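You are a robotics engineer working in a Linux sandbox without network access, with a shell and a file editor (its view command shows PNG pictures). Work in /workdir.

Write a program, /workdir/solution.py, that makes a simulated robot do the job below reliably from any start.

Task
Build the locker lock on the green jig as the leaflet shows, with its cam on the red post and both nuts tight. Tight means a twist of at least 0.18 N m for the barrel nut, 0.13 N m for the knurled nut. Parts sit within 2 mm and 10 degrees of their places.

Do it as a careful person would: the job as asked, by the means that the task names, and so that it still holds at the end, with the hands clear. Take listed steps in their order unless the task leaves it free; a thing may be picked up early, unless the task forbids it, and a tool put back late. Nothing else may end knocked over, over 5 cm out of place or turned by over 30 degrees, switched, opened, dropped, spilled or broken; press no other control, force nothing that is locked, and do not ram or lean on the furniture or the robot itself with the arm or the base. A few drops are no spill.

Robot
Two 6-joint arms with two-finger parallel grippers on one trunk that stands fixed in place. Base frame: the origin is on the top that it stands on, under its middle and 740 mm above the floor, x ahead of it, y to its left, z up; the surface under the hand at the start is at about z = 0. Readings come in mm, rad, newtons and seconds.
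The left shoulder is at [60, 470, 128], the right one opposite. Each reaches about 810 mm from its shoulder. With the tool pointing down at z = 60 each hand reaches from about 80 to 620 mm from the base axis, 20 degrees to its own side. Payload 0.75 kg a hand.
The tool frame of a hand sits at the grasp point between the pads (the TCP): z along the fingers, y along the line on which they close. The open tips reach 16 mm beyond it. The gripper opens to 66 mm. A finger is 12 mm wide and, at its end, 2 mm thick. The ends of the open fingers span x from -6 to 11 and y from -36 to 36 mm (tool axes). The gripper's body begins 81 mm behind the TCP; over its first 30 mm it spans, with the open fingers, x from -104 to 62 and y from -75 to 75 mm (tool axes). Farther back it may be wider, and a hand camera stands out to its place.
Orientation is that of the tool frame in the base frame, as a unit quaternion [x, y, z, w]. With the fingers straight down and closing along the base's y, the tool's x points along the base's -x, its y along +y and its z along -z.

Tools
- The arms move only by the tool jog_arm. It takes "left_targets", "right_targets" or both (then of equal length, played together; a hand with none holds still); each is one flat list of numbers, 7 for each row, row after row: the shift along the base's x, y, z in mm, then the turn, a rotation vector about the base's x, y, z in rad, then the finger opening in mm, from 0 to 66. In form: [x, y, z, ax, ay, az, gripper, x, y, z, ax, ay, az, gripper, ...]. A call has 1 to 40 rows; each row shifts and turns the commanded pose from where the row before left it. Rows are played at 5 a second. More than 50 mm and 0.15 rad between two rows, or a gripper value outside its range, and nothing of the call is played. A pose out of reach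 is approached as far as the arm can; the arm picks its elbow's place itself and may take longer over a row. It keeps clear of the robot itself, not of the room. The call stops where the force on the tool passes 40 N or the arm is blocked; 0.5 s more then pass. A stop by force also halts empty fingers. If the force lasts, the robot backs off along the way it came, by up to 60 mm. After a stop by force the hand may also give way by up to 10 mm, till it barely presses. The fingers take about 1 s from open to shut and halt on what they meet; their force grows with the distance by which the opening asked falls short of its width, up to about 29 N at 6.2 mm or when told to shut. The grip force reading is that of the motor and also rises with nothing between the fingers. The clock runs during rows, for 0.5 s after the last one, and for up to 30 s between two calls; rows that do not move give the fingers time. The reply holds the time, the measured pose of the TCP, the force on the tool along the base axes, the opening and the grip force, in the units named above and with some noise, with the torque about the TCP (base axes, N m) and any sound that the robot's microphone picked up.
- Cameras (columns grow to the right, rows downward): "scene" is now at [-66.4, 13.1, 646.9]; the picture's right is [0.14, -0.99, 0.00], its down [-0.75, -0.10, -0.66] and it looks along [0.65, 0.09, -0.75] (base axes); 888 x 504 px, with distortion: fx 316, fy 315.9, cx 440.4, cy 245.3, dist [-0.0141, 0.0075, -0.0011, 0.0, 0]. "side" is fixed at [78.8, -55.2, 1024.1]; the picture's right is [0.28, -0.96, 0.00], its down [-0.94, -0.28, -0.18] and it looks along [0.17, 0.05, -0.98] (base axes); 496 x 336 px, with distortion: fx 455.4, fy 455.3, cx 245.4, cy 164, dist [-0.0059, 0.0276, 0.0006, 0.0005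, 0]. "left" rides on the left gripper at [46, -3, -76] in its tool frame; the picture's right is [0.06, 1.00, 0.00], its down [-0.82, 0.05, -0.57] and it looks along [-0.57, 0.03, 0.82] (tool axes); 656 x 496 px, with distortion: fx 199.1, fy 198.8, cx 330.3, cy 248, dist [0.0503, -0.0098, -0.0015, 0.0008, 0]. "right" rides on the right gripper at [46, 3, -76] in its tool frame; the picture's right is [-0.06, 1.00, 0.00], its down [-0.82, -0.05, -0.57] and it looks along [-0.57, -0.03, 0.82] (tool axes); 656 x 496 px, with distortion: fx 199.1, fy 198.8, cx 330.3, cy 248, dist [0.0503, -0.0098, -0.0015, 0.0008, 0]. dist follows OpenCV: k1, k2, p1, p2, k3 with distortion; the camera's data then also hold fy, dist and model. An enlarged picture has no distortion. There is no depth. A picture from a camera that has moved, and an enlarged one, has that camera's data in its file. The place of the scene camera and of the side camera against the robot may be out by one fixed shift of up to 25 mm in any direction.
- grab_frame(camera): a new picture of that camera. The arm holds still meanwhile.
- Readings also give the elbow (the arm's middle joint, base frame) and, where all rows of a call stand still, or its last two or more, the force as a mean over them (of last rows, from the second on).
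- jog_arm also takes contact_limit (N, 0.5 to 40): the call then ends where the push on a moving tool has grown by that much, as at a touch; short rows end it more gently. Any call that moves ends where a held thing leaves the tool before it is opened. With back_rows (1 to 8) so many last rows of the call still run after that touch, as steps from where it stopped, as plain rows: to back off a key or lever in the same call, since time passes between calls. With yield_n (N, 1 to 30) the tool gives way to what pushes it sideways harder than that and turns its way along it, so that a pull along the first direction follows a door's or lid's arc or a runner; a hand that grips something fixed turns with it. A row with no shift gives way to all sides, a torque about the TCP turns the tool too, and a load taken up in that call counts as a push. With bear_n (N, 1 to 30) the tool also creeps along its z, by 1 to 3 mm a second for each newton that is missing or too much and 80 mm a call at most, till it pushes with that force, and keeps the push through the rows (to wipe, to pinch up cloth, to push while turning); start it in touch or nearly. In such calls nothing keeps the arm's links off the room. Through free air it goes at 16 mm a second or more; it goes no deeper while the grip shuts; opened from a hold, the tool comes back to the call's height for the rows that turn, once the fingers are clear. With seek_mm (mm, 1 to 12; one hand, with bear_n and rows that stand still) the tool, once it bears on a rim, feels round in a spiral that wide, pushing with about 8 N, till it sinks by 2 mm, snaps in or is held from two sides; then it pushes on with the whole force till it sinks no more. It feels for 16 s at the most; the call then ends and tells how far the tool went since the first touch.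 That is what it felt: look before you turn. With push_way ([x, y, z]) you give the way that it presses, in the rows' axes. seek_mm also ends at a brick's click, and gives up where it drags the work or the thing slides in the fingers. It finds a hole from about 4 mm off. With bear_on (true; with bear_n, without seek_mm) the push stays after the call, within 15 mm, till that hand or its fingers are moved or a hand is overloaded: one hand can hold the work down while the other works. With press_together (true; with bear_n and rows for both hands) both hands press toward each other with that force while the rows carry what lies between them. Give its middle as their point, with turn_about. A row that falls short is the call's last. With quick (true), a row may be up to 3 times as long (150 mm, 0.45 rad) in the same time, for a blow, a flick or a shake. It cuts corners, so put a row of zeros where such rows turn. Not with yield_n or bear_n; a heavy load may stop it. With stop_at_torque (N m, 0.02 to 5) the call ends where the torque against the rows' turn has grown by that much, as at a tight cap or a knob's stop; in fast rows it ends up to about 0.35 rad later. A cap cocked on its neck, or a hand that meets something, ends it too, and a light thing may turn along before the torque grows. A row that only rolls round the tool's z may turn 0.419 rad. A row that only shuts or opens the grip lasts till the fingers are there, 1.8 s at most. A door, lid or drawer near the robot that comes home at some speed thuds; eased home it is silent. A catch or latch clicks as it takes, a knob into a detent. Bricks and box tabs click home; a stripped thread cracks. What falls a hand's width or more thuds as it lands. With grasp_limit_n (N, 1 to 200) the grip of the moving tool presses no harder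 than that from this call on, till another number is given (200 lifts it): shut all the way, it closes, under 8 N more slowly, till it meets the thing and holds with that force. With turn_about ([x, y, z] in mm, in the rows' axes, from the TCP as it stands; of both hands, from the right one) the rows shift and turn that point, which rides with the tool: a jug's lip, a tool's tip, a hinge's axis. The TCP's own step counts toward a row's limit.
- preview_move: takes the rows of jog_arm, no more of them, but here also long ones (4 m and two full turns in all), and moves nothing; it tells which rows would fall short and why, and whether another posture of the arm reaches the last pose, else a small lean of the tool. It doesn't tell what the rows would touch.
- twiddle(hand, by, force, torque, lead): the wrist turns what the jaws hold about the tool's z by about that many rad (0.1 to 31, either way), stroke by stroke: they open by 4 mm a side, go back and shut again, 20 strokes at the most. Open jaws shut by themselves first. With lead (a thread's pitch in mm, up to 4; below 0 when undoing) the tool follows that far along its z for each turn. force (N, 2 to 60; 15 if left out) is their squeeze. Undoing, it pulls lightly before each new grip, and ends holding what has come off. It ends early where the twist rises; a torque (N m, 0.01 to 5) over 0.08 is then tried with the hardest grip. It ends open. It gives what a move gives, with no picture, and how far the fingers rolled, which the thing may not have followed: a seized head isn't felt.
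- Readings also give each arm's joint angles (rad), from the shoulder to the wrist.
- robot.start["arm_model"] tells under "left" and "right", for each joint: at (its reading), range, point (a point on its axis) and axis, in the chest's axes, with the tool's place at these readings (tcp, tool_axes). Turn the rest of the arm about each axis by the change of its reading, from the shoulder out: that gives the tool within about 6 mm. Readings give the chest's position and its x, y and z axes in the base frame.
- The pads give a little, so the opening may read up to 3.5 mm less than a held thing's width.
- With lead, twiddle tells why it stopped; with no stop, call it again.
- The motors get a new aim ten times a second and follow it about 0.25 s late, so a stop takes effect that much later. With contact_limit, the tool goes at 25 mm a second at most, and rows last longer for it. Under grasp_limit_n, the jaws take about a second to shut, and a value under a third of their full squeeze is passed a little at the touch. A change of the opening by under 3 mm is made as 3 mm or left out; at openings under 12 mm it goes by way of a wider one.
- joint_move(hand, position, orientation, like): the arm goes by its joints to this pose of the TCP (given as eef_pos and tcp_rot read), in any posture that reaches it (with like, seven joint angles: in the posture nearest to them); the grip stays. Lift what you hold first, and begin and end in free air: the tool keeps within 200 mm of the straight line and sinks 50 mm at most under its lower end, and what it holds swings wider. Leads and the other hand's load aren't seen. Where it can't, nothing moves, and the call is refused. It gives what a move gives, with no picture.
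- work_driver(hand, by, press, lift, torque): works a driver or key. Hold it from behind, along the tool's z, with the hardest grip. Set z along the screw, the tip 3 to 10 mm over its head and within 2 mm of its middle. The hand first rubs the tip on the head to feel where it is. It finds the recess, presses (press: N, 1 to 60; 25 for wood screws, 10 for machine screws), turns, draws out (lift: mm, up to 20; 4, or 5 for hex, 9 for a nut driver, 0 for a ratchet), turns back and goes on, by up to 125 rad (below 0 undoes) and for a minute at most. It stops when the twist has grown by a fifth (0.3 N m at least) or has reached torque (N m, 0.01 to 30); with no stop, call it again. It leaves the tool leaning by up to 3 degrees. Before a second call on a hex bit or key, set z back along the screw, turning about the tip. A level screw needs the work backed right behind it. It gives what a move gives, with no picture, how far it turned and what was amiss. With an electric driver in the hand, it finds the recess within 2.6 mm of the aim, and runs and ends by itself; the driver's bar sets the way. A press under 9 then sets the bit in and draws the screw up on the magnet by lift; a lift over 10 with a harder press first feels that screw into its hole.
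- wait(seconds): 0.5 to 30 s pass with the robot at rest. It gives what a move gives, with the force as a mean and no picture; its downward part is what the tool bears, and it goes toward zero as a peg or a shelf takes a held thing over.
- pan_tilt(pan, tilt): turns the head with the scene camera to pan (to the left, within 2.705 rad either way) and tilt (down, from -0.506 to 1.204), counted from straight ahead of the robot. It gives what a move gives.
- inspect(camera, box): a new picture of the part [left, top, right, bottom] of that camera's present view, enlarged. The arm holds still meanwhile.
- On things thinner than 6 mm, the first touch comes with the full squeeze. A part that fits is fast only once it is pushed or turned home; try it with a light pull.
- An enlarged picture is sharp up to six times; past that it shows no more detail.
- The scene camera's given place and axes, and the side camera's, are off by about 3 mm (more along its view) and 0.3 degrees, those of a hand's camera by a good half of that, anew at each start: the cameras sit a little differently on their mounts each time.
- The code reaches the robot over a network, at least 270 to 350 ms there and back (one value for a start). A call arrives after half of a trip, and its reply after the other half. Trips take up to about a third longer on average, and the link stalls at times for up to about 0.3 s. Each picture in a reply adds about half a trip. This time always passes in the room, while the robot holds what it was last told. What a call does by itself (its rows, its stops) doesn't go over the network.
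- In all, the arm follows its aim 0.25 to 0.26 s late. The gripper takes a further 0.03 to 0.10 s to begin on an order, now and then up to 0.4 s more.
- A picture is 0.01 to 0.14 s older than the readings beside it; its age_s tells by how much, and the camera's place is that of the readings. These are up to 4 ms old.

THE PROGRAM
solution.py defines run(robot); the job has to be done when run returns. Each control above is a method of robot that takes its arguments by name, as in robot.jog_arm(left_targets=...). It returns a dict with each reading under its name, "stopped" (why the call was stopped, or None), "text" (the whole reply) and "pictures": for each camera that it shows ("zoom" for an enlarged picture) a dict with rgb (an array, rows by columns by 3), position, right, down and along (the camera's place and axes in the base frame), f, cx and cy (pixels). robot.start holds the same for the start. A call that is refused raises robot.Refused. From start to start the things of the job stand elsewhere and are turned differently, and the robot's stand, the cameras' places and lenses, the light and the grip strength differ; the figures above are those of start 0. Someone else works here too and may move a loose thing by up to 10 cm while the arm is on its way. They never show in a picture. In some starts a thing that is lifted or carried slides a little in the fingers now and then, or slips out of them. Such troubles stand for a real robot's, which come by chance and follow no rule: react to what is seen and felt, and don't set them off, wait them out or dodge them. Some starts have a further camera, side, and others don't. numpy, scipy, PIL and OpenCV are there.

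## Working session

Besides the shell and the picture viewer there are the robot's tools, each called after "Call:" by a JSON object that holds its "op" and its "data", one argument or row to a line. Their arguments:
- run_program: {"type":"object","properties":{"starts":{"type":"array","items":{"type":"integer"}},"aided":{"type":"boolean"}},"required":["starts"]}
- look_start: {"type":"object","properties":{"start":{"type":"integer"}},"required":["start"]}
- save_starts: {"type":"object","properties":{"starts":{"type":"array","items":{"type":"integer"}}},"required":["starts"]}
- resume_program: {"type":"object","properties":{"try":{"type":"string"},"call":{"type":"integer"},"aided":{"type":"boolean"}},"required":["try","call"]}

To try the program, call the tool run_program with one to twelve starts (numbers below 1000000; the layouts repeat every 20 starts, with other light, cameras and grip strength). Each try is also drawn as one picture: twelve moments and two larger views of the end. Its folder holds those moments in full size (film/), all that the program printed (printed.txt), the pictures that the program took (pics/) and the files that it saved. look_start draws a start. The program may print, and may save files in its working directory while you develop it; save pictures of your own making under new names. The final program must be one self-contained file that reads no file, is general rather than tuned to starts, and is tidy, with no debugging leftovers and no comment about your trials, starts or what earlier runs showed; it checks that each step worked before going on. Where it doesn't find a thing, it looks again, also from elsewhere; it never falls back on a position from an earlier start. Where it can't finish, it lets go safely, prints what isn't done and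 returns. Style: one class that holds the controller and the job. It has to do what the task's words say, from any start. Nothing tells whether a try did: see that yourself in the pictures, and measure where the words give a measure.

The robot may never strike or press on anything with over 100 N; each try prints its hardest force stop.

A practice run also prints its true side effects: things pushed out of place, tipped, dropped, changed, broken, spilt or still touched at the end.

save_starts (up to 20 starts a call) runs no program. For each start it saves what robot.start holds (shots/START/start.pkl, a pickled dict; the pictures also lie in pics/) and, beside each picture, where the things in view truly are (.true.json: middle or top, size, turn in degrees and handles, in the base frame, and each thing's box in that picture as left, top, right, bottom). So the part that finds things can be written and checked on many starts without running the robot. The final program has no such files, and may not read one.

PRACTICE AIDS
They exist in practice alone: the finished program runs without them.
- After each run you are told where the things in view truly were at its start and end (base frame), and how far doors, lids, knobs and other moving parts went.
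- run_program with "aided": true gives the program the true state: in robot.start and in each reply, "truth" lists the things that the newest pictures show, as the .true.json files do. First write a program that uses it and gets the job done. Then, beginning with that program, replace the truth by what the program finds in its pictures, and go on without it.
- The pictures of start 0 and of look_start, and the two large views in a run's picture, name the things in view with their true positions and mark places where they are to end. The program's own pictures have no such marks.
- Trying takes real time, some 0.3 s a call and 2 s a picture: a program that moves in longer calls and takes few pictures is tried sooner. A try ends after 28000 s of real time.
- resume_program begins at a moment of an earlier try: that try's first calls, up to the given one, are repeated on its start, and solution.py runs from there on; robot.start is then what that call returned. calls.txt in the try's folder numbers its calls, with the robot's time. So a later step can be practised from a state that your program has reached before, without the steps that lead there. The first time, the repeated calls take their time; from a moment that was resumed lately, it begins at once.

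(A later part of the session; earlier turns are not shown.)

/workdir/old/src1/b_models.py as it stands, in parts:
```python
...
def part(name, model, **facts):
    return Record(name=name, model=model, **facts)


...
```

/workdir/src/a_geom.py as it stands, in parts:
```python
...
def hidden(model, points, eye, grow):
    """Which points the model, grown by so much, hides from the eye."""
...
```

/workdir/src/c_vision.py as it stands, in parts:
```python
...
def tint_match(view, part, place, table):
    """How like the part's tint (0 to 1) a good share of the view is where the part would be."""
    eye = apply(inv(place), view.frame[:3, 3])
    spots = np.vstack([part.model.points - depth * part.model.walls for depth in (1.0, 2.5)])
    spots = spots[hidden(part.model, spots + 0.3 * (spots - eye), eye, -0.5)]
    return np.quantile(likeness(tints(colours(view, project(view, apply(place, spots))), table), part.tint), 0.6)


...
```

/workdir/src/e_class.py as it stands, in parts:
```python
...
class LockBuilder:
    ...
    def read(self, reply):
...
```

```bash
cd /workdir; cat src/f_plan.py
```

```text
    # ------------------------------------------------------------ keeping clear

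    def loose(self):
        return [(part.model, self.lying[part.name]) for part in PARTS if part.name in self.lying]

    def obstacles(self):
        return (self.room + self.stand + self.leaflets + self.boards + self.stands + [(JIG, np.eye(4))]
                + self.fitted + self.loose())

    def shoulder(self, arm):
        return apply(arm.base, arm.chain.points[SHOULDER])

    def crowding(self, arm, postures, points, room=5.0):
        """How near the arm comes to things in these postures: a cost, and the least distance to spare.

        The points, in the tool frame, stand for the fingers and what they hold, and should have that much room.
        """
        shoulder, tips, links, own = self.shoulder(arm), [], [], []
        for joints in postures:
            tool = self.tool(arm, joints)
            hand, wrist = apply(tool, HAND_POINTS), apply(tool, (0, 0, -200))
            out = unit((wrist - shoulder) * (1, 1, 0))
            upper = np.sin(joints[SHOULDER]) * out + np.cos(joints[SHOULDER]) * UP
            elbow = shoulder + 300 * upper - 20 * out
            corners = elbow + np.outer((-50, 50), np.cross(UP, out))
            tips.append(apply(tool, points))
            links.append(np.vstack([hand, corners, np.linspace(wrist, elbow, 8)[:6]]))
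            own.append(norm(hand - shoulder - np.outer(((hand - shoulder) @ upper).clip(0, 300), upper)) - 50)
        things = self.obstacles()
        tips = distance(things, np.array(tips))
        links = np.hstack([distance(things, np.array(links)) - np.r_[[6] * (len(HAND_POINTS) + 2), [45] * 6], own])
        costs = (np.maximum(room - tips, 0) ** 2).sum(1) / room ** 2 + np.maximum(15 - links.min(1), 0) ** 2 / 40
        return costs.max(), min(tips.min(), links.min())

    def via(self, arm, joints, height, radii):
        """A posture near this one with the tool straight down, at least that high, and between the radii."""
        shoulder, place = self.shoulder(arm) * (1, 1, 0), self.tool(arm, joints)[:3, 3]
        out = place * (1, 1, 0) - shoulder
        place = shoulder + unit(out) * np.clip(norm(out), *radii) + max(place[2], height) * UP
        result = self.solve(arm, pose(place, (0, 0, np.arctan2(out[1], out[0]))) @ DOWN)
        return None if result is None else np.r_[result[:ROLL], joints[ROLL]]

    def travel(self, arm, target):
        """Takes the tool to the target on the lowest clear way: straight, or on an arc about the waist."""
        goal, points = self.solve(arm, target), finger_points(max(arm.opening, arm.width))
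        if arm.part:
            points = np.vstack([points, apply(arm.grip, arm.part.points)])
        ways = []
        for height, radii in ((0, None), (65, (230, 560)), (110, (280, 550)), (110, (280, 330)), (170, (280, 520)),
                              (170, (280, 330))):
            vias = [self.via(arm, joints, height, radii) for joints in (arm.joints, goal)] if radii else []
            if all(via is not None for via in vias):
                path = self.route(arm, [*(np.linspace(*vias, 5) if vias else ()), goal], 30)
                ways.append((*self.crowding(arm, path, points, 12.0), path))
                if ways[-1][0] <= self.crowding(arm, [arm.joints, goal], points, 12.0)[0] + 0.05:
                    break
        cost, spare, path = min(ways, key=lambda way: way[0])
        dbg('  travel', arm.hand, len(ways), cost, spare)  #D
        if spare < min(self.crowding(arm, [arm.joints], points)[1], 0) - 3:
            raise RuntimeError(f"the {arm.hand} arm has no clear way")
        self.follow(arm, path)

    def park(self, *arms):
        for arm in arms:
            if not arm.parked:
                self.travel(arm, arm.base @ pose((345, 470 * arm.side, 175)) @ DOWN)
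                arm.parked = True

    def make_way(self, arm):
        self.park(*(other for other in self.arms if other is not arm))

    # ------------------------------------------------------------ seeing

    def view(self, arm, points):
        """An enlarged picture of the points, from the arm's hand camera or, with no arm, the scene camera."""
        camera = arm.hand if arm else "scene"
        whole = self.cameras[camera]
        whole.frame = self.tool(arm) @ arm.mount if arm else self.scene_base @ self.head
        pixels = np.clip(project(whole, points), 0, whole.size)
        half = whole.size / 2 * max((np.ptp(pixels, axis=0) / whole.size).max(), 1 / 4 if arm else 1 / 6)
        middle = np.clip((pixels.min(0) + pixels.max(0)) / 2, half, whole.size - half)
        box = np.r_[middle - half, middle + half].round(2).tolist()
        view = make_view(self.robot.inspect(camera=camera, box=box)["pictures"]["zoom"])
        view.frame = whole.frame
        return view

    def overview(self, arm, low, high):
        """A top view of the table between two corners, made of four enlarged pictures."""
        xs, ys = np.linspace(low, high, 3).T
        return top_view([self.view(arm, [(x, y, 0) for x in xs[i:i + 2] for y in ys[j:j + 2]])
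                         for i in (1, 0) for j in (0, 1)], low, high)

    def screens(self, arm):
        """What may stand between a camera and the thing that it looks for."""
        things = [(JIG, np.eye(4))] + self.fitted + self.loose()
        if arm:
            things += [(FINGERS[side], self.tool(arm) @ pose((0, side * arm.width / 2, 0))) for side in (-1, 1)]
        return things

    def turn_head(self, pan, tilt):
        self.read(self.robot.pan_tilt(pan=pan, tilt=tilt))
        self.head = make_view(self.robot.grab_frame(camera="scene")["pictures"]["scene"]).frame

    def find_jig(self):
        """Finds the jig by its red post, and makes its frame the one that counts."""
        for pan, tilt in ((0, 1.1), (0.45, 1.0), (-0.45, 1.0)):
            self.turn_head(pan, tilt)
            top = self.overview(None, (0, -400), (600, 400))
            red = likeness(tints(top.image, top.table), (1.0, 0.0)) * top.seen
            for pixel, _ in peaks(cv2.GaussianBlur(red, (0, 0), 5), 12, 25):
                post = on_level(top, pixel, 35)
                guesses = [pose(post) @ spin(turn * DEG) @ pose((-48, 0, -35)) for turn in range(0, 360, 6)]
                found = search(self.view(None, around(post, 110)), JIG, guesses, 25, (20, 20, 20, 1e-4, 1e-4, 0.1),
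                               shrink=4)
                dbg('jig', show(found.pose), found.score)  #D
                if found.score > 0.45:
                    self.scene_base = inv(found.pose)
                    for arm in self.arms:
                        arm.base = rise(found.pose[2, 3]) @ self.scene_base
                    return
        raise RuntimeError("the jig is nowhere to be seen")

    def furnish(self):
        """Places the robot's stand and the bounds of the bench: its top, its sides, and the stock at its back."""
        left, right = (self.shoulder(arm) * (1, 1, 0) for arm in self.arms)
        base = pose((left + right) / 2, (0, 0, np.arctan2(right[0] - left[0], left[1] - right[1]))) @ pose((-60, 0, 0))
        self.stand = [(model, base @ frame) for model, frame in STAND]
        self.room = [(BLOCK, np.eye(4)), (BLOCK, pose((1295, 0, 135))),
                     (BLOCK, pose((0, max(left[1] + 125, 605), 0), (np.pi / 2, 0, 0))),
                     (BLOCK, pose((0, min(right[1] - 175, -655), 0), (-np.pi / 2, 0, 0)))]

    def find_leaflet(self):
        view = self.view(None, [(x, y, z) for x, z in ((90, 0), (330, 270)) for y in (-340, 340)])
        guesses = [pose((x, y, 0), (0, 0, turn * DEG)) @ LEAFLET_LEAN
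                   for x in (130, 170, 210) for y in (-80, 0, 80) for turn in range(-18, 19, 3)]
        found = search(view, LEAFLET, guesses, 60, (20, 20, 10, 0.01, 0.02, 0.05), shrink=3, tries=10)
        self.leaflets = [(LEAFLET, found.pose)] if found.score > 0.45 else []
        dbg('leaflet', found.score, show(found.pose))  #D

    def find_boards(self, top):
        self.boards = []
        wood = likeness(tints(top.image, top.table), (0.19, -0.12)) * open_ground(top, self.leaflets + self.stand, [])
        for pixel, height in peaks(cv2.GaussianBlur(wood.astype(np.float32), (0, 0), 30), 3, 130):
            middle = on_level(top, pixel, 10) * (1, 1, 0)
            found = search(top, BOARD, [pose(middle, (0, 0, turn * DEG)) for turn in range(0, 180, 3)], 60,
                           (9, 9, 0.1, 1e-4, 1e-4, 0.1))
            dbg('board', height, found.score, show(found.pose))  #D
            if found.score > 0.45:
                self.boards.append((BOARD, found.pose))

    def sight_jig(self, arm):
        view, fingers = self.view(arm, around((5, 0, 10), 95)), self.screens(arm)[1:]
        spread = (15, 15, 15, 0.1, 0.1, 0.1)
        found = search(view, JIG, [spin(turn * DEG) for turn in range(-12, 13, 4)], 45, spread, fingers, shrink=4)
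        found = fit(view, JIG, found.pose, spread, fingers, (12, 6, 3, 2))
        dbg('sight', arm.hand, show(found.pose), found.score)  #D
        if found.score > 0.42:
            arm.sightings.append((arm.joints, inv(view.frame) @ found.pose))
            self.adjust(arm)

    def adjust(self, arm):
        """Finds the joints' offsets, the camera's mount and the arm's base from its sightings of the jig."""
        doubts = np.array([1e-5, 0.004, 0.004, 0.05, 0.05, 0.05, 2.5, 2.5, 2.5, 0.002, 0.002, 0.002])

        def misfit(values):
            arm.offsets, arm.mount = values[:6], moved(arm.given_mount, values[6:12])
            arm.base = pose((*values[12:14], 0), (0, 0, values[14]))
            errors = [gap(np.eye(4), self.tool(arm, joints) @ arm.mount @ seen) for joints, seen in arm.sightings]
            return np.r_[(errors / np.repeat([0.2, 0.003], 3)).ravel(), values[:12] / doubts]

        misfit(least_squares(misfit, np.r_[np.zeros(12), arm.base[:2, 3], yaw_of(arm.base)], method="lm").x)

    def calibrate(self, arm):
        """Looks at the jig from several postures to learn where the hand truly is."""
        self.make_way(arm)
        side = arm.side
        stations = [((0, 70 * side, 125), 0, 0), ((0, 0, 110), 0.35, 0), ((0, 0, 90), 0, 0),
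                    ((0, 0, 85), 0, -1.4 * side), ((0, 0, 90), 0, -2.6 * side)]
        for count, (place, lean, turn) in enumerate(stations * 2, 1):
            self.travel(arm, pose(place, (0, lean, 0)) @ spin(turn) @ DOWN)
            self.sight_jig(arm)
            if len(arm.sightings) >= (5 if count < 10 else 3):
                dbg('calibrated', arm.hand, arm.offsets * 1000, d6(gap(arm.given_mount, arm.mount)), show(arm.base))  #D
                return
        raise RuntimeError(f"the {arm.hand} hand's camera does not see the jig")

    def support(self, view, point):
        """Where the line of sight through the point meets the table or what stands on it."""
        spots = on_level(view, project(view, point), np.arange(60.5, -1, -1)[:, None])
        things = self.room[:1] + self.boards + self.stands + [(JIG, np.eye(4))] + self.fitted
        return spots[np.argmax(distance(things, spots) < 0)] + UP / 2

    def settle(self, view, part, place):
        """The place, moved along the line of sight till the part rests on something."""
        foot = apply(place, part.middle)
        foot[2] = apply(place, part.points)[:, 2].min()
        height = self.support(view, foot)[2]
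        height += part.stand if abs(height - BOARD.height) < 1 else 0
        return pose(on_level(view, project(view, foot), height) - foot) @ place

    def find_part(self, arm, top, part):
        """Looks closely at the places of the top view that look most like the part."""
        mask = open_ground(top, self.leaflets + self.stand + self.loose(),
                           self.boards + [(JIG, np.eye(4))] + self.fitted)
        fits, highest = [Record(score=0.0)], 0.0
        for pixel, height in peaks(promise_of(top, part.tint, mask), 8, int(1.5 * part.size)):
            highest = max(highest, height)
            if height < 0.012 or (best(fits).score > 0.5 and (height < 0.4 * highest or len(fits) > 3)):
                break
            guess = self.settle(top, part, pose(on_level(top, pixel, 10) - part.middle))
            view = self.view(arm, around(apply(guess, part.middle), 2 * part.size + 10))
            found = recognise(view, part, guess, part.size + 4, self.screens(arm) + self.boards, unsure=1.5)
            like = tint_match(view, part, found.pose, top.table)
            fits.append(Record(pose=self.settle(view, part, found.pose), score=found.score * (0.5 + 0.5 * like)))
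            dbg('  cand', part.name, f'{height:.3f}', found.score, like, off(self, part, fits[-1].pose))  #D
        if best(fits).score > 0.36:
            self.lying[part.name] = best(fits).pose
        dbg('found', part.name, best(fits).score, off(self, part, best(fits).pose) if part.name in self.lying else 'NOTHING')  #D

    def find_parts(self, arm, top):
        """Looks for the loose parts that are not known, those of a plain colour last."""
        for part in sorted(PARTS[len(self.fitted):], key=lambda part: (norm(part.tint) < 0.3, -part.width)):
            if part.name not in self.lying:
                self.find_part(arm, top, part)
        snap('top', top, self.loose() + self.boards + self.leaflets + self.stand)  #D

    def survey(self):
        """Finds all loose things anew with the scene camera."""
        self.park(*self.arms)
        self.lying = {}
        self.find_leaflet()
        top = self.overview(None, (-330, -520), (300, 500))
        self.find_boards(top)
        self.find_parts(None, top)

    def locate(self, part):
        """Makes sure that the part's place is known. What the scene camera misses, the hands look for."""
        if part.name not in self.lying:
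            self.survey()
        for arm in self.arms:
            for swing, radius in ((0.5, 300), (1.1, 440), (1.5, 290)):
                if part.name in self.lying:
                    return
                self.make_way(arm)
                middle = (self.shoulder(arm) + radius * heading(-arm.side * swing))[:2]
                arm.opening = 66.0
                self.travel(arm, pose((*middle, 200), (0, 0, -arm.side * swing)) @ DOWN)
                self.find_parts(arm, self.overview(arm, middle - 260, middle + 260))
        if part.name not in self.lying:
            raise RuntimeError(f"the {part.name} is nowhere to be seen")
```

```bash
cd /workdir; cat src/g_job.py; cat tools/debug.py tools/build.py
```

```text
    # ------------------------------------------------------------ picking

    def look_for(self, arm, part, place):
        """The part's pose as the hand camera sees it near the place. Things close by are placed anew as well."""
        middle = apply(place, part.middle)
        view = self.view(arm, around(middle, part.size + 24))
        found = recognise(view, part, place, 18, self.screens(arm) + self.boards, heights=(-8, 0, 8))
        dbg('look', part.name, found.score, show(found.pose), d6(gap(place, found.pose)), off(self, part, found.pose)); snap('look', view, [(part.model, found.pose)], self.screens(arm))  #D
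        if found.score < 0.42:
            raise RuntimeError(f"the {part.name} is not where it was")
        for other in PARTS:
            known = self.lying.get(other.name)
            if known is not None and norm(apply(known, other.middle) - middle) < part.size + other.size + 15:
                del self.lying[other.name]
                near = recognise(view, other, known, 8, self.screens(arm) + [(part.model, found.pose)])
                self.lying[other.name] = near.pose if near.score > 0.5 else known
        return found.pose

    def look_again(self, arm, part, place, radius, spread):
        """The best fit of the part close to the place, in a new picture of the hand camera."""
        view = self.view(arm, around(apply(place, part.middle), part.size + radius + 3))
        found = search(view, part.model, [place], radius, spread, self.screens(arm))
        snap('again', view, [(part.model, found.pose)], self.screens(arm))  #D
        if found.score < 0.55:
            found = best([found, recognise(view, part, place, radius + 3, self.screens(arm), (-4, 0, 4), 3.0)])
        dbg('again', part.name, found.score, show(found.pose), d6(gap(place, found.pose)))  #D
        return found

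    def grasps(self, part, place):
        """The ways to grip the part, each with a cost that grows as it serves less well for fitting it."""
        rounds = np.arctan2(place[2, 1], place[2, 0]) * (tilt_of(place) > 0.06) + np.arange(24) * 15 * DEG
        turns = [(0, turn) for turn in (rounds if part.jaws is None else np.multiply(part.jaws, DEG))]
        if part.model is BARREL:
            turns += [(6, turn) for turn in rounds if abs(np.sin(turn)) > 0.7]
        for cost, turn in turns:
            for pitch in (0, 15, 28, 40, 50, 58, 65, 72, 85, 100, 120, 140, 160):
                for sign in {np.sign(pitch), -np.sign(pitch)}:
                    grip = make_grip(part, turn, sign * pitch * DEG)
                    lean = tilt_of(place @ inv(grip) @ DOWN) / DEG
                    if lean < 52:
                        yield cost + pitch / 4 + 8 * (pitch > 72) + (lean / 30) ** 2, grip

    def plan_grasp(self, part, place, arms, hovering=False):
        """The arm, the grip and the opening with which the part is best taken."""
        plan = Record(cost=np.inf)
        for cost, grip in sorted(self.grasps(part, place), key=lambda grasp: grasp[0]):
            target = rise(2.4) @ place @ inv(grip)
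            for arm in arms:
                radius = norm((apply(target, (0, 0, -200)) - self.shoulder(arm))[:2])
                known = cost + max(radius - 500, 220 - radius, 0) / 25 + 0.5 * arm.parked + sum(
                    6 for other, tried in self.tried if other is arm and norm(gap(tried, target) * TURN_WEIGHT) < 20)
                if known > plan.cost:
                    continue
                postures = [self.solve(arm, target @ rise(-back)) for back in (0, HOVER)]
                if any(joints is None for joints in postures):
                    continue
                known += 0.4 * abs(postures[0][ROLL] - hovering * arm.joints[ROLL]) * (1 + 3 * hovering)
                for extra, narrow in ((14, 0), (9, 1.5), (6, 4)):
                    points = finger_points(part.width, part.width + extra)
                    crowding, spare = self.crowding(arm, np.linspace(*postures, 3), points)
                    total = known + narrow + crowding + 10 * max(-spare, 0)
                    if spare > -2 and total < plan.cost:
                        plan = Record(cost=total, arm=arm, grip=grip, opening=part.width + extra)
                    if crowding < 1.5:
                        break
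        if plan.cost == np.inf:
            raise RuntimeError(f"there is no room to grip the {part.name}")
        dbg('plan', part.name, plan.arm.hand, plan.cost, 'open', plan.opening, 'pitch', tilt_of(plan.grip @ DOWN) / DEG, 'tool', show(place @ inv(plan.grip) @ DOWN))  #D
        return plan

    def way_out(self, part, place):
        """The shift to the side that frees the part from under its neighbours."""
        shifts = [np.zeros(3), *around((0, 0, 0), 5), *around((0, 0, 0), 10)]
        ways = np.array([[shift / 2 + UP] + [shift + up * UP for up in range(1, 16, 2)] for shift in shifts])
        points = apply(place, part.model.points[::3]) + ways[:, :, None]
        if distance(self.loose(), points[0]).min() > 0.7:
            return shifts[0]
        rubs = np.maximum(1 - distance(self.obstacles(), points), 0).sum((1, 2))
        return shifts[np.argmin(rubs + 0.05 * norm(shifts))]

    def pick(self, part):
        """Picks the part up and returns the arm that holds it."""
        place = self.lying.pop(part.name)
        plan = self.plan_grasp(part, place, self.arms)
        arm = plan.arm
        for _ in range(3):
            self.lying[part.name] = place
            self.make_way(arm)
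            arm.opening = min(plan.opening + 12, 66)
            self.travel(arm, place @ inv(plan.grip) @ rise(-HOVER))
            place = self.look_for(arm, part, self.lying.pop(part.name))
            plan = self.plan_grasp(part, place, [arm], hovering=True)
            if norm(gap(self.tool(arm), place @ inv(plan.grip) @ rise(-HOVER)) * TURN_WEIGHT) < 25:
                break
        self.tried.append((arm, place @ inv(plan.grip)))
        arm.opening = plan.opening
        self.glide(arm, *(place @ inv(plan.grip) @ rise(-back) for back in (HOVER - 3, 11)), pace=10)
        lean = 0.05 if tilt_of(place) > 0.06 else 0.003
        found = self.look_again(arm, part, place, 3, (2, 2, 1.5, lean, lean, 0.05))
        if found.score < 0.4 or norm(gap(place, found.pose)[:3]) > 5:
            raise RuntimeError(f"the {part.name} has moved")
        place = found.pose @ spin(self.idle_turn(part, inv(found.pose) @ place))
        self.steer(arm, rise(4) @ place @ inv(plan.grip), slack=1.0)
        self.sink(arm, place @ inv(plan.grip))
        self.set_jaws(arm, 0, grasp_limit_n=200)
        dbg('width', arm.width, d6(gap(plan.grip, inv(self.tool(arm)) @ place)))  #D
        if abs(arm.width + 1 - part.width) > 3.5:
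            raise RuntimeError(f"the jaws missed the {part.name}")
        arm.part, arm.grip = part, inv(self.tool(arm)) @ place
        arm.grip[1, 3] = plan.grip[1, 3]
        aside = pose(self.way_out(part, place) + UP) @ self.tool(arm)
        dbg('aside', (aside - self.tool(arm))[:3, 3])  #D
        self.glide(arm, aside, rise(HOVER - 5) @ aside, pace=8)
        if part.stand and abs(place[2, 3] - BOARD.height - part.stand) < 2:
            self.stands.append((part.model, rise(-part.model.height - 1) @ place))
        self.check_grip(arm)
        return arm

    def idle_turn(self, part, frame):
        """The turn about the part's axis that is nearest to the frame's and leaves the part looking the same."""
        return yaw_of(frame) - (wrap(yaw_of(frame), part.period) if part.period else 0)

    def held(self, arm):
        return self.tool(arm) @ arm.grip

    def check_grip(self, arm):
        """Finds how the part now lies in the fingers."""
        part, place = arm.part, self.held(arm)
        if arm.width < 2:
            raise RuntimeError(f"the {part.name} slipped out")
        found = self.look_again(arm, part, place, 5, (2, 2, 1.5, 0.08, 0.08, 0.08))
        if found.score < 0.35:
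            raise RuntimeError(f"the {part.name} cannot be made out in the fingers")
        arm.grip = inv(self.tool(arm)) @ found.pose @ spin(self.idle_turn(part, inv(found.pose) @ place))

    def release(self, arm):
        """Lets go, draws back a little, and returns where the part has come to rest."""
        part, place = arm.part, self.held(arm)
        arm.part = None
        self.set_jaws(arm, arm.width + 12)
        self.glide(arm, self.tool(arm) @ rise(-10), pace=5)
        return self.look_again(arm, part, place, 5, (1.5, 1.5, 3, 0.05, 0.05, 0.08))

    def resting_poses(self, arm):
        """Tool poses, with their costs, that put the held part down on a free place: upright, or else on its side."""
        part, shoulder, things = arm.part, self.shoulder(arm), self.obstacles()[1:]
        spots = lattice((-200, 200), (-420, 420), (5, 5))[::2]
        radii = norm((spots - shoulder)[:, :2])
        costs = (np.maximum(75 - distance(things, spots), 0) / 4 + np.maximum(np.abs(radii - 310) - 40, 0) / 20
                 + np.maximum(shoulder[0] - 60 - spots[:, 0], 0) / 10 + norm(spots - self.held(arm)[:3, 3]) / 150)
        upright = np.arctan2(-arm.grip[0, 2], -arm.grip[2, 2])
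        tilts = [(tilt / 2, tilt) for tilt in (0, 7, 14, 21)] + [(25 + abs(tilt - 100) / 5, tilt) for tilt in (100, 115)]
        for _ in range(5):
            spot = np.argmin(costs)
            for cost, tilt in tilts:
                lean = np.sign(upright) * tilt * DEG - upright
                for turn in np.arange(12) * 30 * DEG if abs(lean) < 56 * DEG else ():
                    tool = spin(turn) @ DOWN @ pose(turn=(0, lean, 0))
                    lowest = apply(tool, np.vstack([apply(arm.grip, part.points), finger_points(arm.width)]))[:, 2].min()
                    shift = (spots[spot] - apply(tool @ arm.grip, part.middle)) * (1, 1, 0) - lowest * UP
                    outward = (tool @ arm.grip)[:2, 2] @ (spots[spot] - shoulder)[:2] / radii[spot]
                    yield costs[spot] + cost - 3 * outward * (tilt > 90), pose(shift) @ tool
            costs[norm(spots - spots[spot]) < 60] += 50

    def set_down(self, arm):
        """Puts the held part on the table, where it can be gripped better."""
        part, least, target = arm.part, np.inf, None
        for cost, tool in sorted(self.resting_poses(arm), key=lambda option: option[0]):
            if cost > least:
                break
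            postures = [self.solve(arm, frame) for frame in (tool, rise(HOVER) @ tool, tool @ rise(-HOVER))]
            if all(joints is not None for joints in postures):
                crowding, spare = self.crowding(arm, postures, finger_points(arm.width + 12), 2.0)
                cost += crowding + 0.3 * np.abs(postures[0] - arm.joints).sum()
                if spare > -1.5 and cost < least:
                    least, target = cost, tool
        if target is None:
            raise RuntimeError(f"there is no place to put the {part.name} down")
        dbg('setdown', least, show(target @ DOWN), 'part', show(target @ arm.grip))  #D
        self.travel(arm, rise(HOVER) @ target)
        self.glide(arm, rise(6) @ target, pace=10)
        self.sink(arm, rise(-1) @ target)
        found = self.release(arm)
        self.glide(arm, self.tool(arm) @ rise(10 - HOVER), pace=10)
        if found.score > 0.45:
            self.lying[part.name] = found.pose

    # ------------------------------------------------------------ fitting

    def stroke_range(self, arm, part):
        """The widest range of wrist turns, counted in the sense that tightens, that is free over the lock."""
        joints = self.solve(arm, rise(part.seat + part.pinch[2] + part.reach[2]) @ DOWN)
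        if joints is None:
            raise RuntimeError(f"the lock is out of the {arm.hand} arm's reach")
        runs = [[]]
        for turn in np.linspace(-2.8, 2.8, 29):
            if self.crowding(arm, [np.r_[joints[:ROLL], -arm.side * turn]], [(0, 0, -50)])[1] > 3:
                runs[-1].append(turn)
            else:
                runs.append([])
        turns = max(runs, key=len)
        if len(turns) < 10:
            raise RuntimeError(f"there is no room to turn the {part.name}")
        return turns[0], turns[-1]

    def plan_fit(self, arm):
        """The held part's place in the lock, turned as suits the arm best; None if this grip will not do."""
        part, pitch = arm.part, tilt_of(arm.grip @ DOWN)
        if pitch > 32 * DEG or part.pitch and (pitch > 4 * DEG or norm(arm.grip[:2, 3]) > 1.6):
            return None
        roll = -arm.side * (self.stroke_range(arm, part)[0] + 0.5) if part.pitch else 0
        least, result = np.inf, None
        for turn in np.arange(0, 359 * DEG, part.period or 30 * DEG):
            target = rise(part.seat) @ spin(turn)
            postures = [self.solve(arm, rise(up) @ target @ inv(arm.grip)) for up in (4, ABOVE - part.seat)]
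            if all(joints is not None for joints in postures):
                crowding, spare = self.crowding(arm, postures, finger_points(part.width + 6), 2.0)
                cost = crowding + abs(postures[0][ROLL] - roll)
                if spare > -1 and cost < least:
                    least, result = cost, target
        return result

    def sight_lock(self, arm, target):
        """The target, set right by what the hand camera sees of the lock from beside the held part."""
        part = arm.part
        over = rise(ABOVE - part.seat) @ target @ inv(arm.grip)
        aside = [pose(over[:3, :2] @ (-15, side * (part.width / 2 + 12)) * (1, 1, 0)) @ over for side in (-1, 1)]
        self.travel(arm, min(aside, key=lambda frame: norm(frame[:3, 3] - self.shoulder(arm))))
        screens = self.screens(arm) + [(part.model, self.held(arm))]
        model, place = screens[min(len(self.fitted), 2 if part.model is PLATE else 1)]
        screens = [thing for thing in screens if thing[0] is not model]
        view = self.view(arm, around((0, 0, 48), 25) if self.fitted else around((0, 0, 28), 55))
        found = search(view, model, [place @ spin(turn) for turn in (0, -0.12, 0.12)], 3,
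                       (1.5, 1.5, 0.5, 0.003, 0.003, 0.1), screens, tries=6, least=0.1)
        dbg('lock', found.score, show(found.pose)); snap('lock', view, [(model, found.pose)], screens)  #D
        if found.score < 0.35:
            return target
        keyed = part.model is DRIVE or part.model is CAM
        return pose((*found.pose[:2, 3], 0), (0, 0, keyed * wrap(yaw_of(found.pose), np.pi / 2))) @ target

    def wiggle(self, arm, target, radius, twist):
        """Circles the held part about the target's axis while it bears lightly."""
        rates, used = self.rates(arm, arm.grip), [WAIST, SHOULDER, WRIST, ROLL]
        error = gap(self.held(arm), target)[[0, 1, 2, 5]] * (1, 1, 0, 1)
        aims, before = [], np.zeros(6)
        for angle, share in zip(np.arange(8) * 2 * np.pi / 6, [1] * 7 + [0]):
            change = np.zeros(6)
            sway = share * np.array([radius * np.cos(angle), radius * np.sin(angle), 0, twist * np.sin(2 * angle)])
            change[used] = np.linalg.solve(rates[[0, 1, 2, 5]][:, used], error + sway - (0, 0, 2.5, 0))
            aims.append(self.aim(arm, arm.joints + change, change - before * (np.arange(6) != SHOULDER)))
            before = change
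        self.play(arm, aims)
        dbg('  wiggle', radius, d6(gap(target, self.held(arm))), self.robot.last[arm.hand + '_force'][2])  #D

    def insert(self, arm, target):
        """Lowers the held part into the lock, feeling about for its way wherever it catches."""
        part = arm.part
        target = self.sight_lock(arm, target)
        self.glide(arm, rise(ABOVE - 5 - part.seat) @ target @ inv(arm.grip))
        self.check_grip(arm)
        targets = [target]
        if part.model is PLUG:
            # The slot is hidden under the plug and may run either way across its square.
            targets.append(target @ spin(-arm.side * np.copysign(np.pi / 2, arm.joints[ROLL])))
        for radii in ((0.5, 0.9), (0.7, 1.2, 1.7), (0.9, 1.5, 2.2)):
            for target in targets:
                entry = rise(part.entry - part.seat) @ target
                if self.fitted and self.held(arm)[2, 3] > STUD:
                    self.steer(arm, rise(STUD + 2 - part.seat) @ target, arm.grip, slack=0.7)
                    if part.width > 25 or part.model is BARREL:
                        self.glide(arm, rise(6) @ entry @ inv(arm.grip), pace=4)
                else:
                    lifted = rise(max(part.entry + 4 - self.held(arm)[2, 3], 0)) @ self.tool(arm)
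                    self.glide(arm, lifted, rise(4) @ entry @ inv(arm.grip), pace=8)
                    self.check_grip(arm)
                self.sink(arm, rise(3) @ entry, arm.grip)
                self.steer(arm, rise(2) @ entry, arm.grip)
                self.sink(arm, target, arm.grip)
                for radius in radii:
                    if self.held(arm)[2, 3] > part.past:
                        self.wiggle(arm, target, radius, 0.04 * radius * (not part.pitch))
                        self.sink(arm, target, arm.grip)
                self.check_grip(arm)
                dbg('inserted', part.name, show(self.held(arm)))  #D
                if self.held(arm)[2, 3] < part.past:
                    return
        raise RuntimeError(f"the {part.name} does not go on")

    def tighten(self, arm, last):
        """Turns the nut on in small steps with the hardest grip. Tells whether it became tight."""
        self.jog(arm, [np.zeros(6)] * 3, grasp_limit_n=200)
        torques = [0.0]
        while -arm.side * arm.joints[ROLL] < last + 0.1 and len(torques) < 20:
            torques.append(self.roll(arm, 0.03)[arm.hand + "_wrist_torque"][2])
            dbg('  tighten', arm.joints[ROLL], torques[-1], 'lag', 1000 * gap(arm.reading, arm.command)[5], 'w', arm.width, show(self.tool(arm) @ DOWN))  #D
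            if np.mean(torques[-2:]) > arm.part.torque:
                return True
        return False

    def screw(self, arm):
        """Runs the nut down its thread stroke by stroke and tightens it. Returns where it is then seen."""
        part, place = arm.part, self.held(arm)
        first, last = self.stroke_range(arm, part)
        for _ in range(int(130 / (last - first - 1))):
            lead = part.pitch * (last + arm.side * arm.joints[ROLL]) / (2 * np.pi)
            press = np.eye(6)[SHOULDER] * 0.002
            self.play(arm, [self.aim(arm, arm.joints + press, press)])
            pace = 0.4 if place[2, 3] - lead > part.seat + 0.8 else 0.14
            stopped = self.roll(arm, last + arm.side * arm.joints[ROLL], pace, stop_at_torque=0.08)["stopped"]
            dbg('stroke', pace, bool(stopped), arm.joints[ROLL], show(self.tool(arm) @ DOWN), 'w', arm.width, self.robot.last[arm.hand + '_wrist_torque'][2], self.robot.last[arm.hand + '_force'][2])  #D
            tight = stopped and self.tighten(arm, last)
            arm.part = None
            self.set_jaws(arm, part.width + 15)
            if stopped:
                self.glide(arm, rise(10) @ self.tool(arm), pace=5)
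                self.reset_command(arm)
            elif self.tool(arm)[2, 3] < part.seat + 18:
                self.glide(arm, rise(3) @ self.tool(arm))
            if not tight:
                self.roll(arm, first + 0.35 + arm.side * arm.joints[ROLL])
            found = self.look_again(arm, part, rise(max(place[2, 3] - lead, part.seat)) @ spin(yaw_of(place)), 3,
                                    (1.5, 1.5, 3, 0.05, 0.05, 0.08))
            place = found.pose
            if tight or found.score < 0.4 or norm(place[:2, 3]) > 3 or tilt_of(place) > 0.15:
                found.tight = tight
                return found
            start = yaw_of(self.tool(arm) @ DOWN) - (first + 0.35 + arm.side * arm.joints[ROLL])
            turn = start + (wrap(yaw_of(place) + part.jaws[0] * DEG - start, part.period) if part.jaws else 0)
            target = pose(place[:3, 3] + UP) @ inv(make_grip(part, turn))
            self.steer(arm, target, slack=0.7)
            self.set_jaws(arm, 0, grasp_limit_n=14)
            if abs(arm.width + 0.5 - part.width) > 3:
                raise RuntimeError(f"the jaws missed the {part.name} on its thread")
            arm.part, arm.grip = part, inv(self.tool(arm)) @ place
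        raise RuntimeError(f"the {part.name} does not get tight")

    def fit_part(self, arm, target):
        """Puts the held part into the lock and checks that it sits there."""
        part = arm.part
        self.insert(arm, target)
        found = self.screw(arm) if part.pitch else self.release(arm)
        dbg('RELEASED', part.name, found.score, show(found.pose), off(self, part, found.pose))  #D
        self.glide(arm, rise(ABOVE + 15 - self.tool(arm)[2, 3]) @ self.tool(arm))
        place = found.pose
        if found.score < 0.4:
            raise RuntimeError(f"the {part.name} is not to be seen in the lock")
        if (abs(place[2, 3] - part.seat) > 1.4 or norm(place[:2, 3]) > 2.5 or tilt_of(place) > 5 * DEG
                or part.pitch and not found.tight):
            self.lying[part.name] = place
            raise RuntimeError(f"the {part.name} does not sit right")
        self.fitted.append((part.model, rise(part.seat) @ spin(yaw_of(place))))

    # ------------------------------------------------------------ the whole job

    def get_ready(self):
        for arm in self.arms:
            self.reset_command(arm)
            goal = self.solve(arm, pose((345, 470 * arm.side, 175)) @ DOWN)
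            self.follow(arm, self.route(arm, np.linspace(self.via(arm, arm.joints, 200, (285, 285)), goal, 5), 30))
            arm.parked = True
        self.find_jig()
        self.furnish()
        self.find_leaflet()
        for arm in self.arms:
            self.calibrate(arm)
        self.furnish()

    def recover(self, arm):
        """Brings the arm into free air with empty jaws, putting down what it still holds."""
        if arm.parked:
            return
        if not arm.part or arm.width < 2:
            arm.part = None
            self.set_jaws(arm, max(arm.width + 8, arm.opening))
        self.glide(arm, rise(30) @ self.tool(arm), pace=8)
        self.reset_command(arm)
        if arm.part:
            self.set_down(arm)

    def add(self, part):
        """Fetches the part and fits it, beginning anew from wherever it is when something goes wrong."""
        self.tried = []
        for _ in range(6):
            try:
                self.locate(part)
                arm = self.pick(part)
                target = self.plan_fit(arm)
                if target is not None:
                    return self.fit_part(arm, target)
                self.set_down(arm)
            except (RuntimeError, self.robot.Refused) as trouble:
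                print(f"Trying again: {trouble}.")
                dbg('TROUBLE', trouble)  #D
                for arm in self.arms:
                    self.recover(arm)
        raise RuntimeError(f"the {part.name} could not be fitted")

    def run(self):
        self.get_ready()
        for part in PARTS:
            dump(self, part.name.replace(' ', '_'))  #D
            self.add(part)
        self.park(*self.arms)


def run(robot):
    LockBuilder(robot).run()
import time,pickle
_log=open('debug.txt','w'); _n=[0]
np.set_printoptions(suppress=True,linewidth=250,precision=2)
def dbg(*a):
    print(f'[{SPY[0].n if SPY else 0}]',*[f'{x:.2f}' if isinstance(x,(float,np.floating)) else x for x in a],file=_log,flush=True)
SPY=[]
def show(T): return f"{T[:3,3].round(2)} yaw {yaw_of(T)/DEG:.1f} lean {(T[:2,2]/DEG).round(1)}"
def d6(g): return np.r_[g[:3],g[3:]/DEG].round(2)
def said(r): return ' | '.join(l for l in r['text'].split('\n') if not l.startswith(('left_','right_','clock','chest','head pan','left joints','right joints','truth','stops so far','hardest press')))[:300]
def snap(name,view,items,screens=()):
    im=(255*(np.clip(view.image,0,255)[:,:,::-1]/255)**.7).astype(np.uint8).copy()
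    for (m,T),col in zip(items,[(0,255,0),(255,0,255),(0,255,255),(255,255,0),(0,0,255)]*5):
        for p in sketch(view,m,T,[s for s in screens if s[0] is not m]).pixels: cv2.circle(im,tuple(int(a) for a in np.round(p*16)),12,col,-1,cv2.LINE_AA,4)
    cv2.imwrite(f'o{SPY[0].n:04d}_{name.replace(" ","_")}.jpg',im)
class Spy:
    def __init__(s,robot):
        s._r=robot; s.start=robot.start; s.Refused=robot.Refused; s.log=[('start',{},{k:v for k,v in robot.start.items() if k!='pictures'},0)]; s.truth={t['name']:t for t in robot.start.get('truth') or []}; s.n=0; s.t0=time.time(); s.real=0; SPY.append(s); s.last=robot.start
    def __getattr__(s,name):
        f=getattr(s._r,name)
        def g(**k):
            t=time.time(); s.n+=1; r=f(**k); s.real+=time.time()-t
            s.log.append((name,k,{a:b for a,b in r.items() if a!='pictures'},time.time()-t))
            if 'clock' in r: s.last=r
            if isinstance(r.get('truth'),list): s.truth.update({t['name']:t for t in r['truth']})
            return r
        return g
    def save(s): pickle.dump(s.log,open('log.pkl','wb')); dbg('calls',s.n,'real',round(time.time()-s.t0),'in robot',round(s.real))
NAMES=dict(zip([p.name for p in PARTS],['locker plug','threaded barrel','door plate','large washer','barrel nut','drive washer','locking cam','knurled nut']))
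def off(b,part,T):
    t=b.robot.truth.get(NAMES[part.name])
    if not t or not b.stand: return f'at {apply(T,part.middle).round()} tilt {tilt_of(T)/DEG:.0f}'
    e=apply(T,part.middle)-apply(b.stand[0][1],t['centre'])
    return f"off {e.round(1)} tilt {tilt_of(T)/DEG:.0f}/{t.get('tilt',0)} yaw {yaw_of(T)/DEG:.0f}/{t['yaw']}"+(' WRONG' if norm(e[:2])>15 else '')
def dump(b,name):
    pickle.dump({k:({n:Record(**{**vars(c),'image':None}) for n,c in v.items()} if k=='cameras' else v) for k,v in vars(b).items() if k!='robot'},open(name+'.pkl','wb')); dbg('DUMP',name,'clock',b.robot.last['clock'])
"""build.py [experiment.py]  -> debug build ; build.py final -> clean build"""
import sys,glob,re
src=''.join(open(f).read() for f in sorted(glob.glob('/workdir/src/*.py')))
if sys.argv[1:2]==['final']:
    out=''.join(l for l in src.splitlines(True) if not l.rstrip().endswith('#D'))
else:
    out=src+'\n\n'+open('/workdir/tools/debug.py').read()+'\n'+(open(sys.argv[1]).read() if sys.argv[1:] else 'def job(robot): LockBuilder(robot).run()\n')+'''
def run(robot):
    robot=Spy(robot)
    try: job(robot)
    except BaseException:
        import traceback; dbg(traceback.format_exc()); print(traceback.format_exc()[-500:])
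    finally: robot.save()
'''
compile(out,'solution.py','exec'); open('/workdir/solution.py','w').write(out); print(len(out.splitlines()),'lines')

import symtable,builtins
top=symtable.symtable(out,'s','exec'); G={x.get_name() for x in top.get_symbols() if x.is_assigned() or x.is_imported()}|set(dir(builtins))
def walk(t):
    for x in t.get_symbols():
        if x.is_global() and x.is_referenced() and x.get_name() not in G: print('UNDEFINED',x.get_name(),'in',t.get_name())
    for c in t.get_children(): walk(c)
walk(top)
for m in set(re.findall(r'self\.(\w+)\(',out)):
    if f'def {m}(' not in out: print('NO METHOD',m)
for m in re.findall(r'def (\w+)\(',src):
    if len(re.findall(r'\b'+m+r'\b',src))<2 and m!='__init__': print('UNUSED',m)
```

```bash
cd /workdir; python - <<'E'
import re
p='src/c_vision.py'; s=open(p).read()
s=s.replace("""    spots = spots[hidden(part.model, spots + 0.3 * (spots - eye), eye, -0.5)]
""","""    spots = np.vstack([spots[hidden(part.model, spots + 0.3 * (spots - eye), eye, -0.5)], spots[0]])
""")
open(p,'w').write(s)
E
python tools/build.py; cat exp/common.py; cat > tools/f <<'E'
#!/bin/bash
# f [run dir] : filtered debug
d=${1:-$(/workdir/tools/last)}
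grep -vE "\]   (glide|steer|sink|travel|cand)|sight|board|leaflet|calibrated|aside|\] jig" $d/debug.txt | cut -c1-${2:-170}
E
chmod +x tools/f
```

```text
1574 lines
NAMES=dict(zip([p.name for p in PARTS],['locker plug','threaded barrel','door plate','large washer','barrel nut','drive washer','locking cam','knurled nut']))
def true_pose(robot,arm,part):
    t=robot.truth[NAMES[part.name]]; yaw=t['yaw']*DEG+(0 if part.name in('plug','barrel nut') else np.pi/2)
    return arm.base@pose((*t['centre'][:2],t['foot_top_z'][0]))@spin(yaw)@pose((-22.6 if part.name=='cam' else 0,0,0))
def dump(b,name):
    pickle.dump({k:v for k,v in vars(b).items() if k!='robot'},open(name+'.pkl','wb')); dbg('DUMP',name,'call',b.robot.n); print('DUMP',name,b.robot.n)
def restore(robot,path):
    b=LockBuilder.__new__(LockBuilder); vars(b).update(pickle.load(open('/workdir/runs/'+path+'.pkl','rb'))); b.robot=robot
    for a in b.arms:
        if a.part: a.part=[p for p in PARTS if p.name==a.part.name][0]
    return b
def grab(b,arm,part):
    place=true_pose(b.robot,arm,part); y=yaw_of(place)
    turn=-y if part.jaws is None else wrap(part.jaws+y,min(part.period,np.pi))-y
    b.pick(arm,part,place,turn)
    y=yaw_of(b.held(arm)); return rise(part.seat)@spin(y-wrap(y,part.period or 1e-6))
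def look_fitted(b,arm,part,z,label=''):
    view=b.hand_view(arm,(0,0,z),4); screens=b.fingers(arm)+b.fitted
    turns=np.arange(0,part.period,10*DEG) if part.period else [0]
    f=search(view,part.model,[rise(z+dz)@spin(a) for a in turns for dz in (-6,-3,0)],3,(1,1,2,.05,.05,.1),screens,tries=8)
    dbg('LOOK',label,f.score,show(f.pose)); snap('fit',view,[(part.model,f.pose),*b.fitted],screens+[(part.model,f.pose)]); return f.pose
def state(b,arm,r,label=''):
    b.read(r); dbg(label,'t',r['clock'],'tool',show(b.tool(arm)@DOWN),'roll',arm.joints[ROLL],'w',arm.width,'F',r[arm.hand+'_force'],'T',r[arm.hand+'_wrist_torque'],'|',said(r))
def roll_by(b,arm,angle,step=0.4,**opt):
    n=int(abs(angle)/step-1e-6)+1; ax=arm.command[:3,2]*angle/n; ax=ax.round(4)
    r=b.robot.jog_arm(**{arm.hand+'_targets':[0,0,0,*ax.tolist(),arm.opening]*n},**opt); b.read(r)
    arm.command=arm.reading if r['stopped'] else moved(arm.command,np.r_[0,0,0,ax*n])
    dbg(f'roll {angle:.2f}','t',r['clock'],'tool',show(b.tool(arm)@rise(13.5)@DOWN),f'q {arm.joints[ROLL]:.3f} lag {1000*gap(arm.reading,arm.command)[5]:.0f}','w',arm.width,'g',r[arm.hand+'_grasp_force'],'Fz',r[arm.hand+'_force'][2],'T',r[arm.hand+'_wrist_torque'][2],'|',said(r))
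    return r
```

Call:
{"op": "run_program", "data": {
  "starts": [16],
  "aided": true
}}

```text
start 16: the program ran to its end; ended at 1031 s after 576 calls; force stops 0; side effects: none; picture: runs/019_start16/film.png
truly, at the start (base frame, mm): locker plug middle [349.0, 94.0, 17.0], turned 71.0 degrees; threaded barrel middle [368.0, -171.0, 9.0], turned -136.0 degrees; door plate middle [126.0, 157.0, 21.0], turned -78.0 degrees; large washer middle [218.0, -140.0, 20.0], turned -86.0 degrees; drive washer middle [222.0, -195.0, 20.0], turned -86.0 degrees; locking cam middle [244.0, -249.0, 21.0], turned -86.0 degrees; barrel nut middle [151.0, -152.0, 4.0], turned 40.0 degrees; knurled nut middle [357.0, -246.0, 5.0], turned -51.0 degrees; leaflet middle [525.0, -75.0, 133.0], turned -88.0 degrees; washer board middle [248.0, -193.0, 10.0], turned -86.0 degrees; locker parts board middle [154.0, 163.0, 10.0], turned -78.0 degrees; sealed carton middle [570.0, 424.0, 98.0], turned -99.0 degrees
truly, at the end (base frame, mm): locker plug middle [215.0, -10.0, 46.0], turned 88.0 degrees; threaded barrel middle [215.0, -10.0, 40.0], turned 82.0 degrees; door plate middle [215.0, -10.0, 35.0], turned -90.0 degrees; large washer middle [215.0, -10.0, 38.0], turned -87.0 degrees; drive washer middle [216.0, -10.0, 50.0], turned -92.0 degrees; locking cam middle [238.0, -10.0, 52.0], turned -89.0 degrees; barrel nut middle [215.0, -10.0, 42.0], turned 155.0 degrees; knurled nut middle [215.0, -10.0, 58.0], turned 86.0 degrees; locker parts board middle [154.0, 163.0, 10.0], turned -78.0 degrees; sealed carton middle [570.0, -460.0, 33.0], turned -86.0 degrees; washer board middle [248.0, -193.0, 10.0], turned -86.0 degrees; sealed carton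 middle [570.0, -775.0, 33.0], turned -94.0 degrees; leaflet middle [525.0, -75.0, 133.0], turned -88.0 degrees
Trying again: the cam is not where it was.
Trying again: the right arm did not get there: stopped in row 38 (right hand): the held thing left the tool; the commanded pose is now the measured one.
Trying again: the knurled nut has moved.
Trying again: the knurled nut is not where it was.
Trying again: the knurled nut is not where it was.
Trying again: the knurled nut is not where it was.
Trying again: the knurled nut is not where it was.
Traceback (most recent call last):
  File "solution.py", line 1571, in run
    try: job(robot)
         ~~~^^^^^^^
  File "solution.py", line 1567, in job
    def job(robot): LockBuilder(robot).run()
                    ~~~~~~~~~~~~~~~~~~~~~~^^
  File "solution.py", line 1523, in run
    self.add(part)
    ~~~~~~~~^^^^^^
  File "solution.py", line 1517, in add
    raise RuntimeError(f"the {part.name} could not be fitted")
RuntimeError: the knurled nut could not be fitted
```

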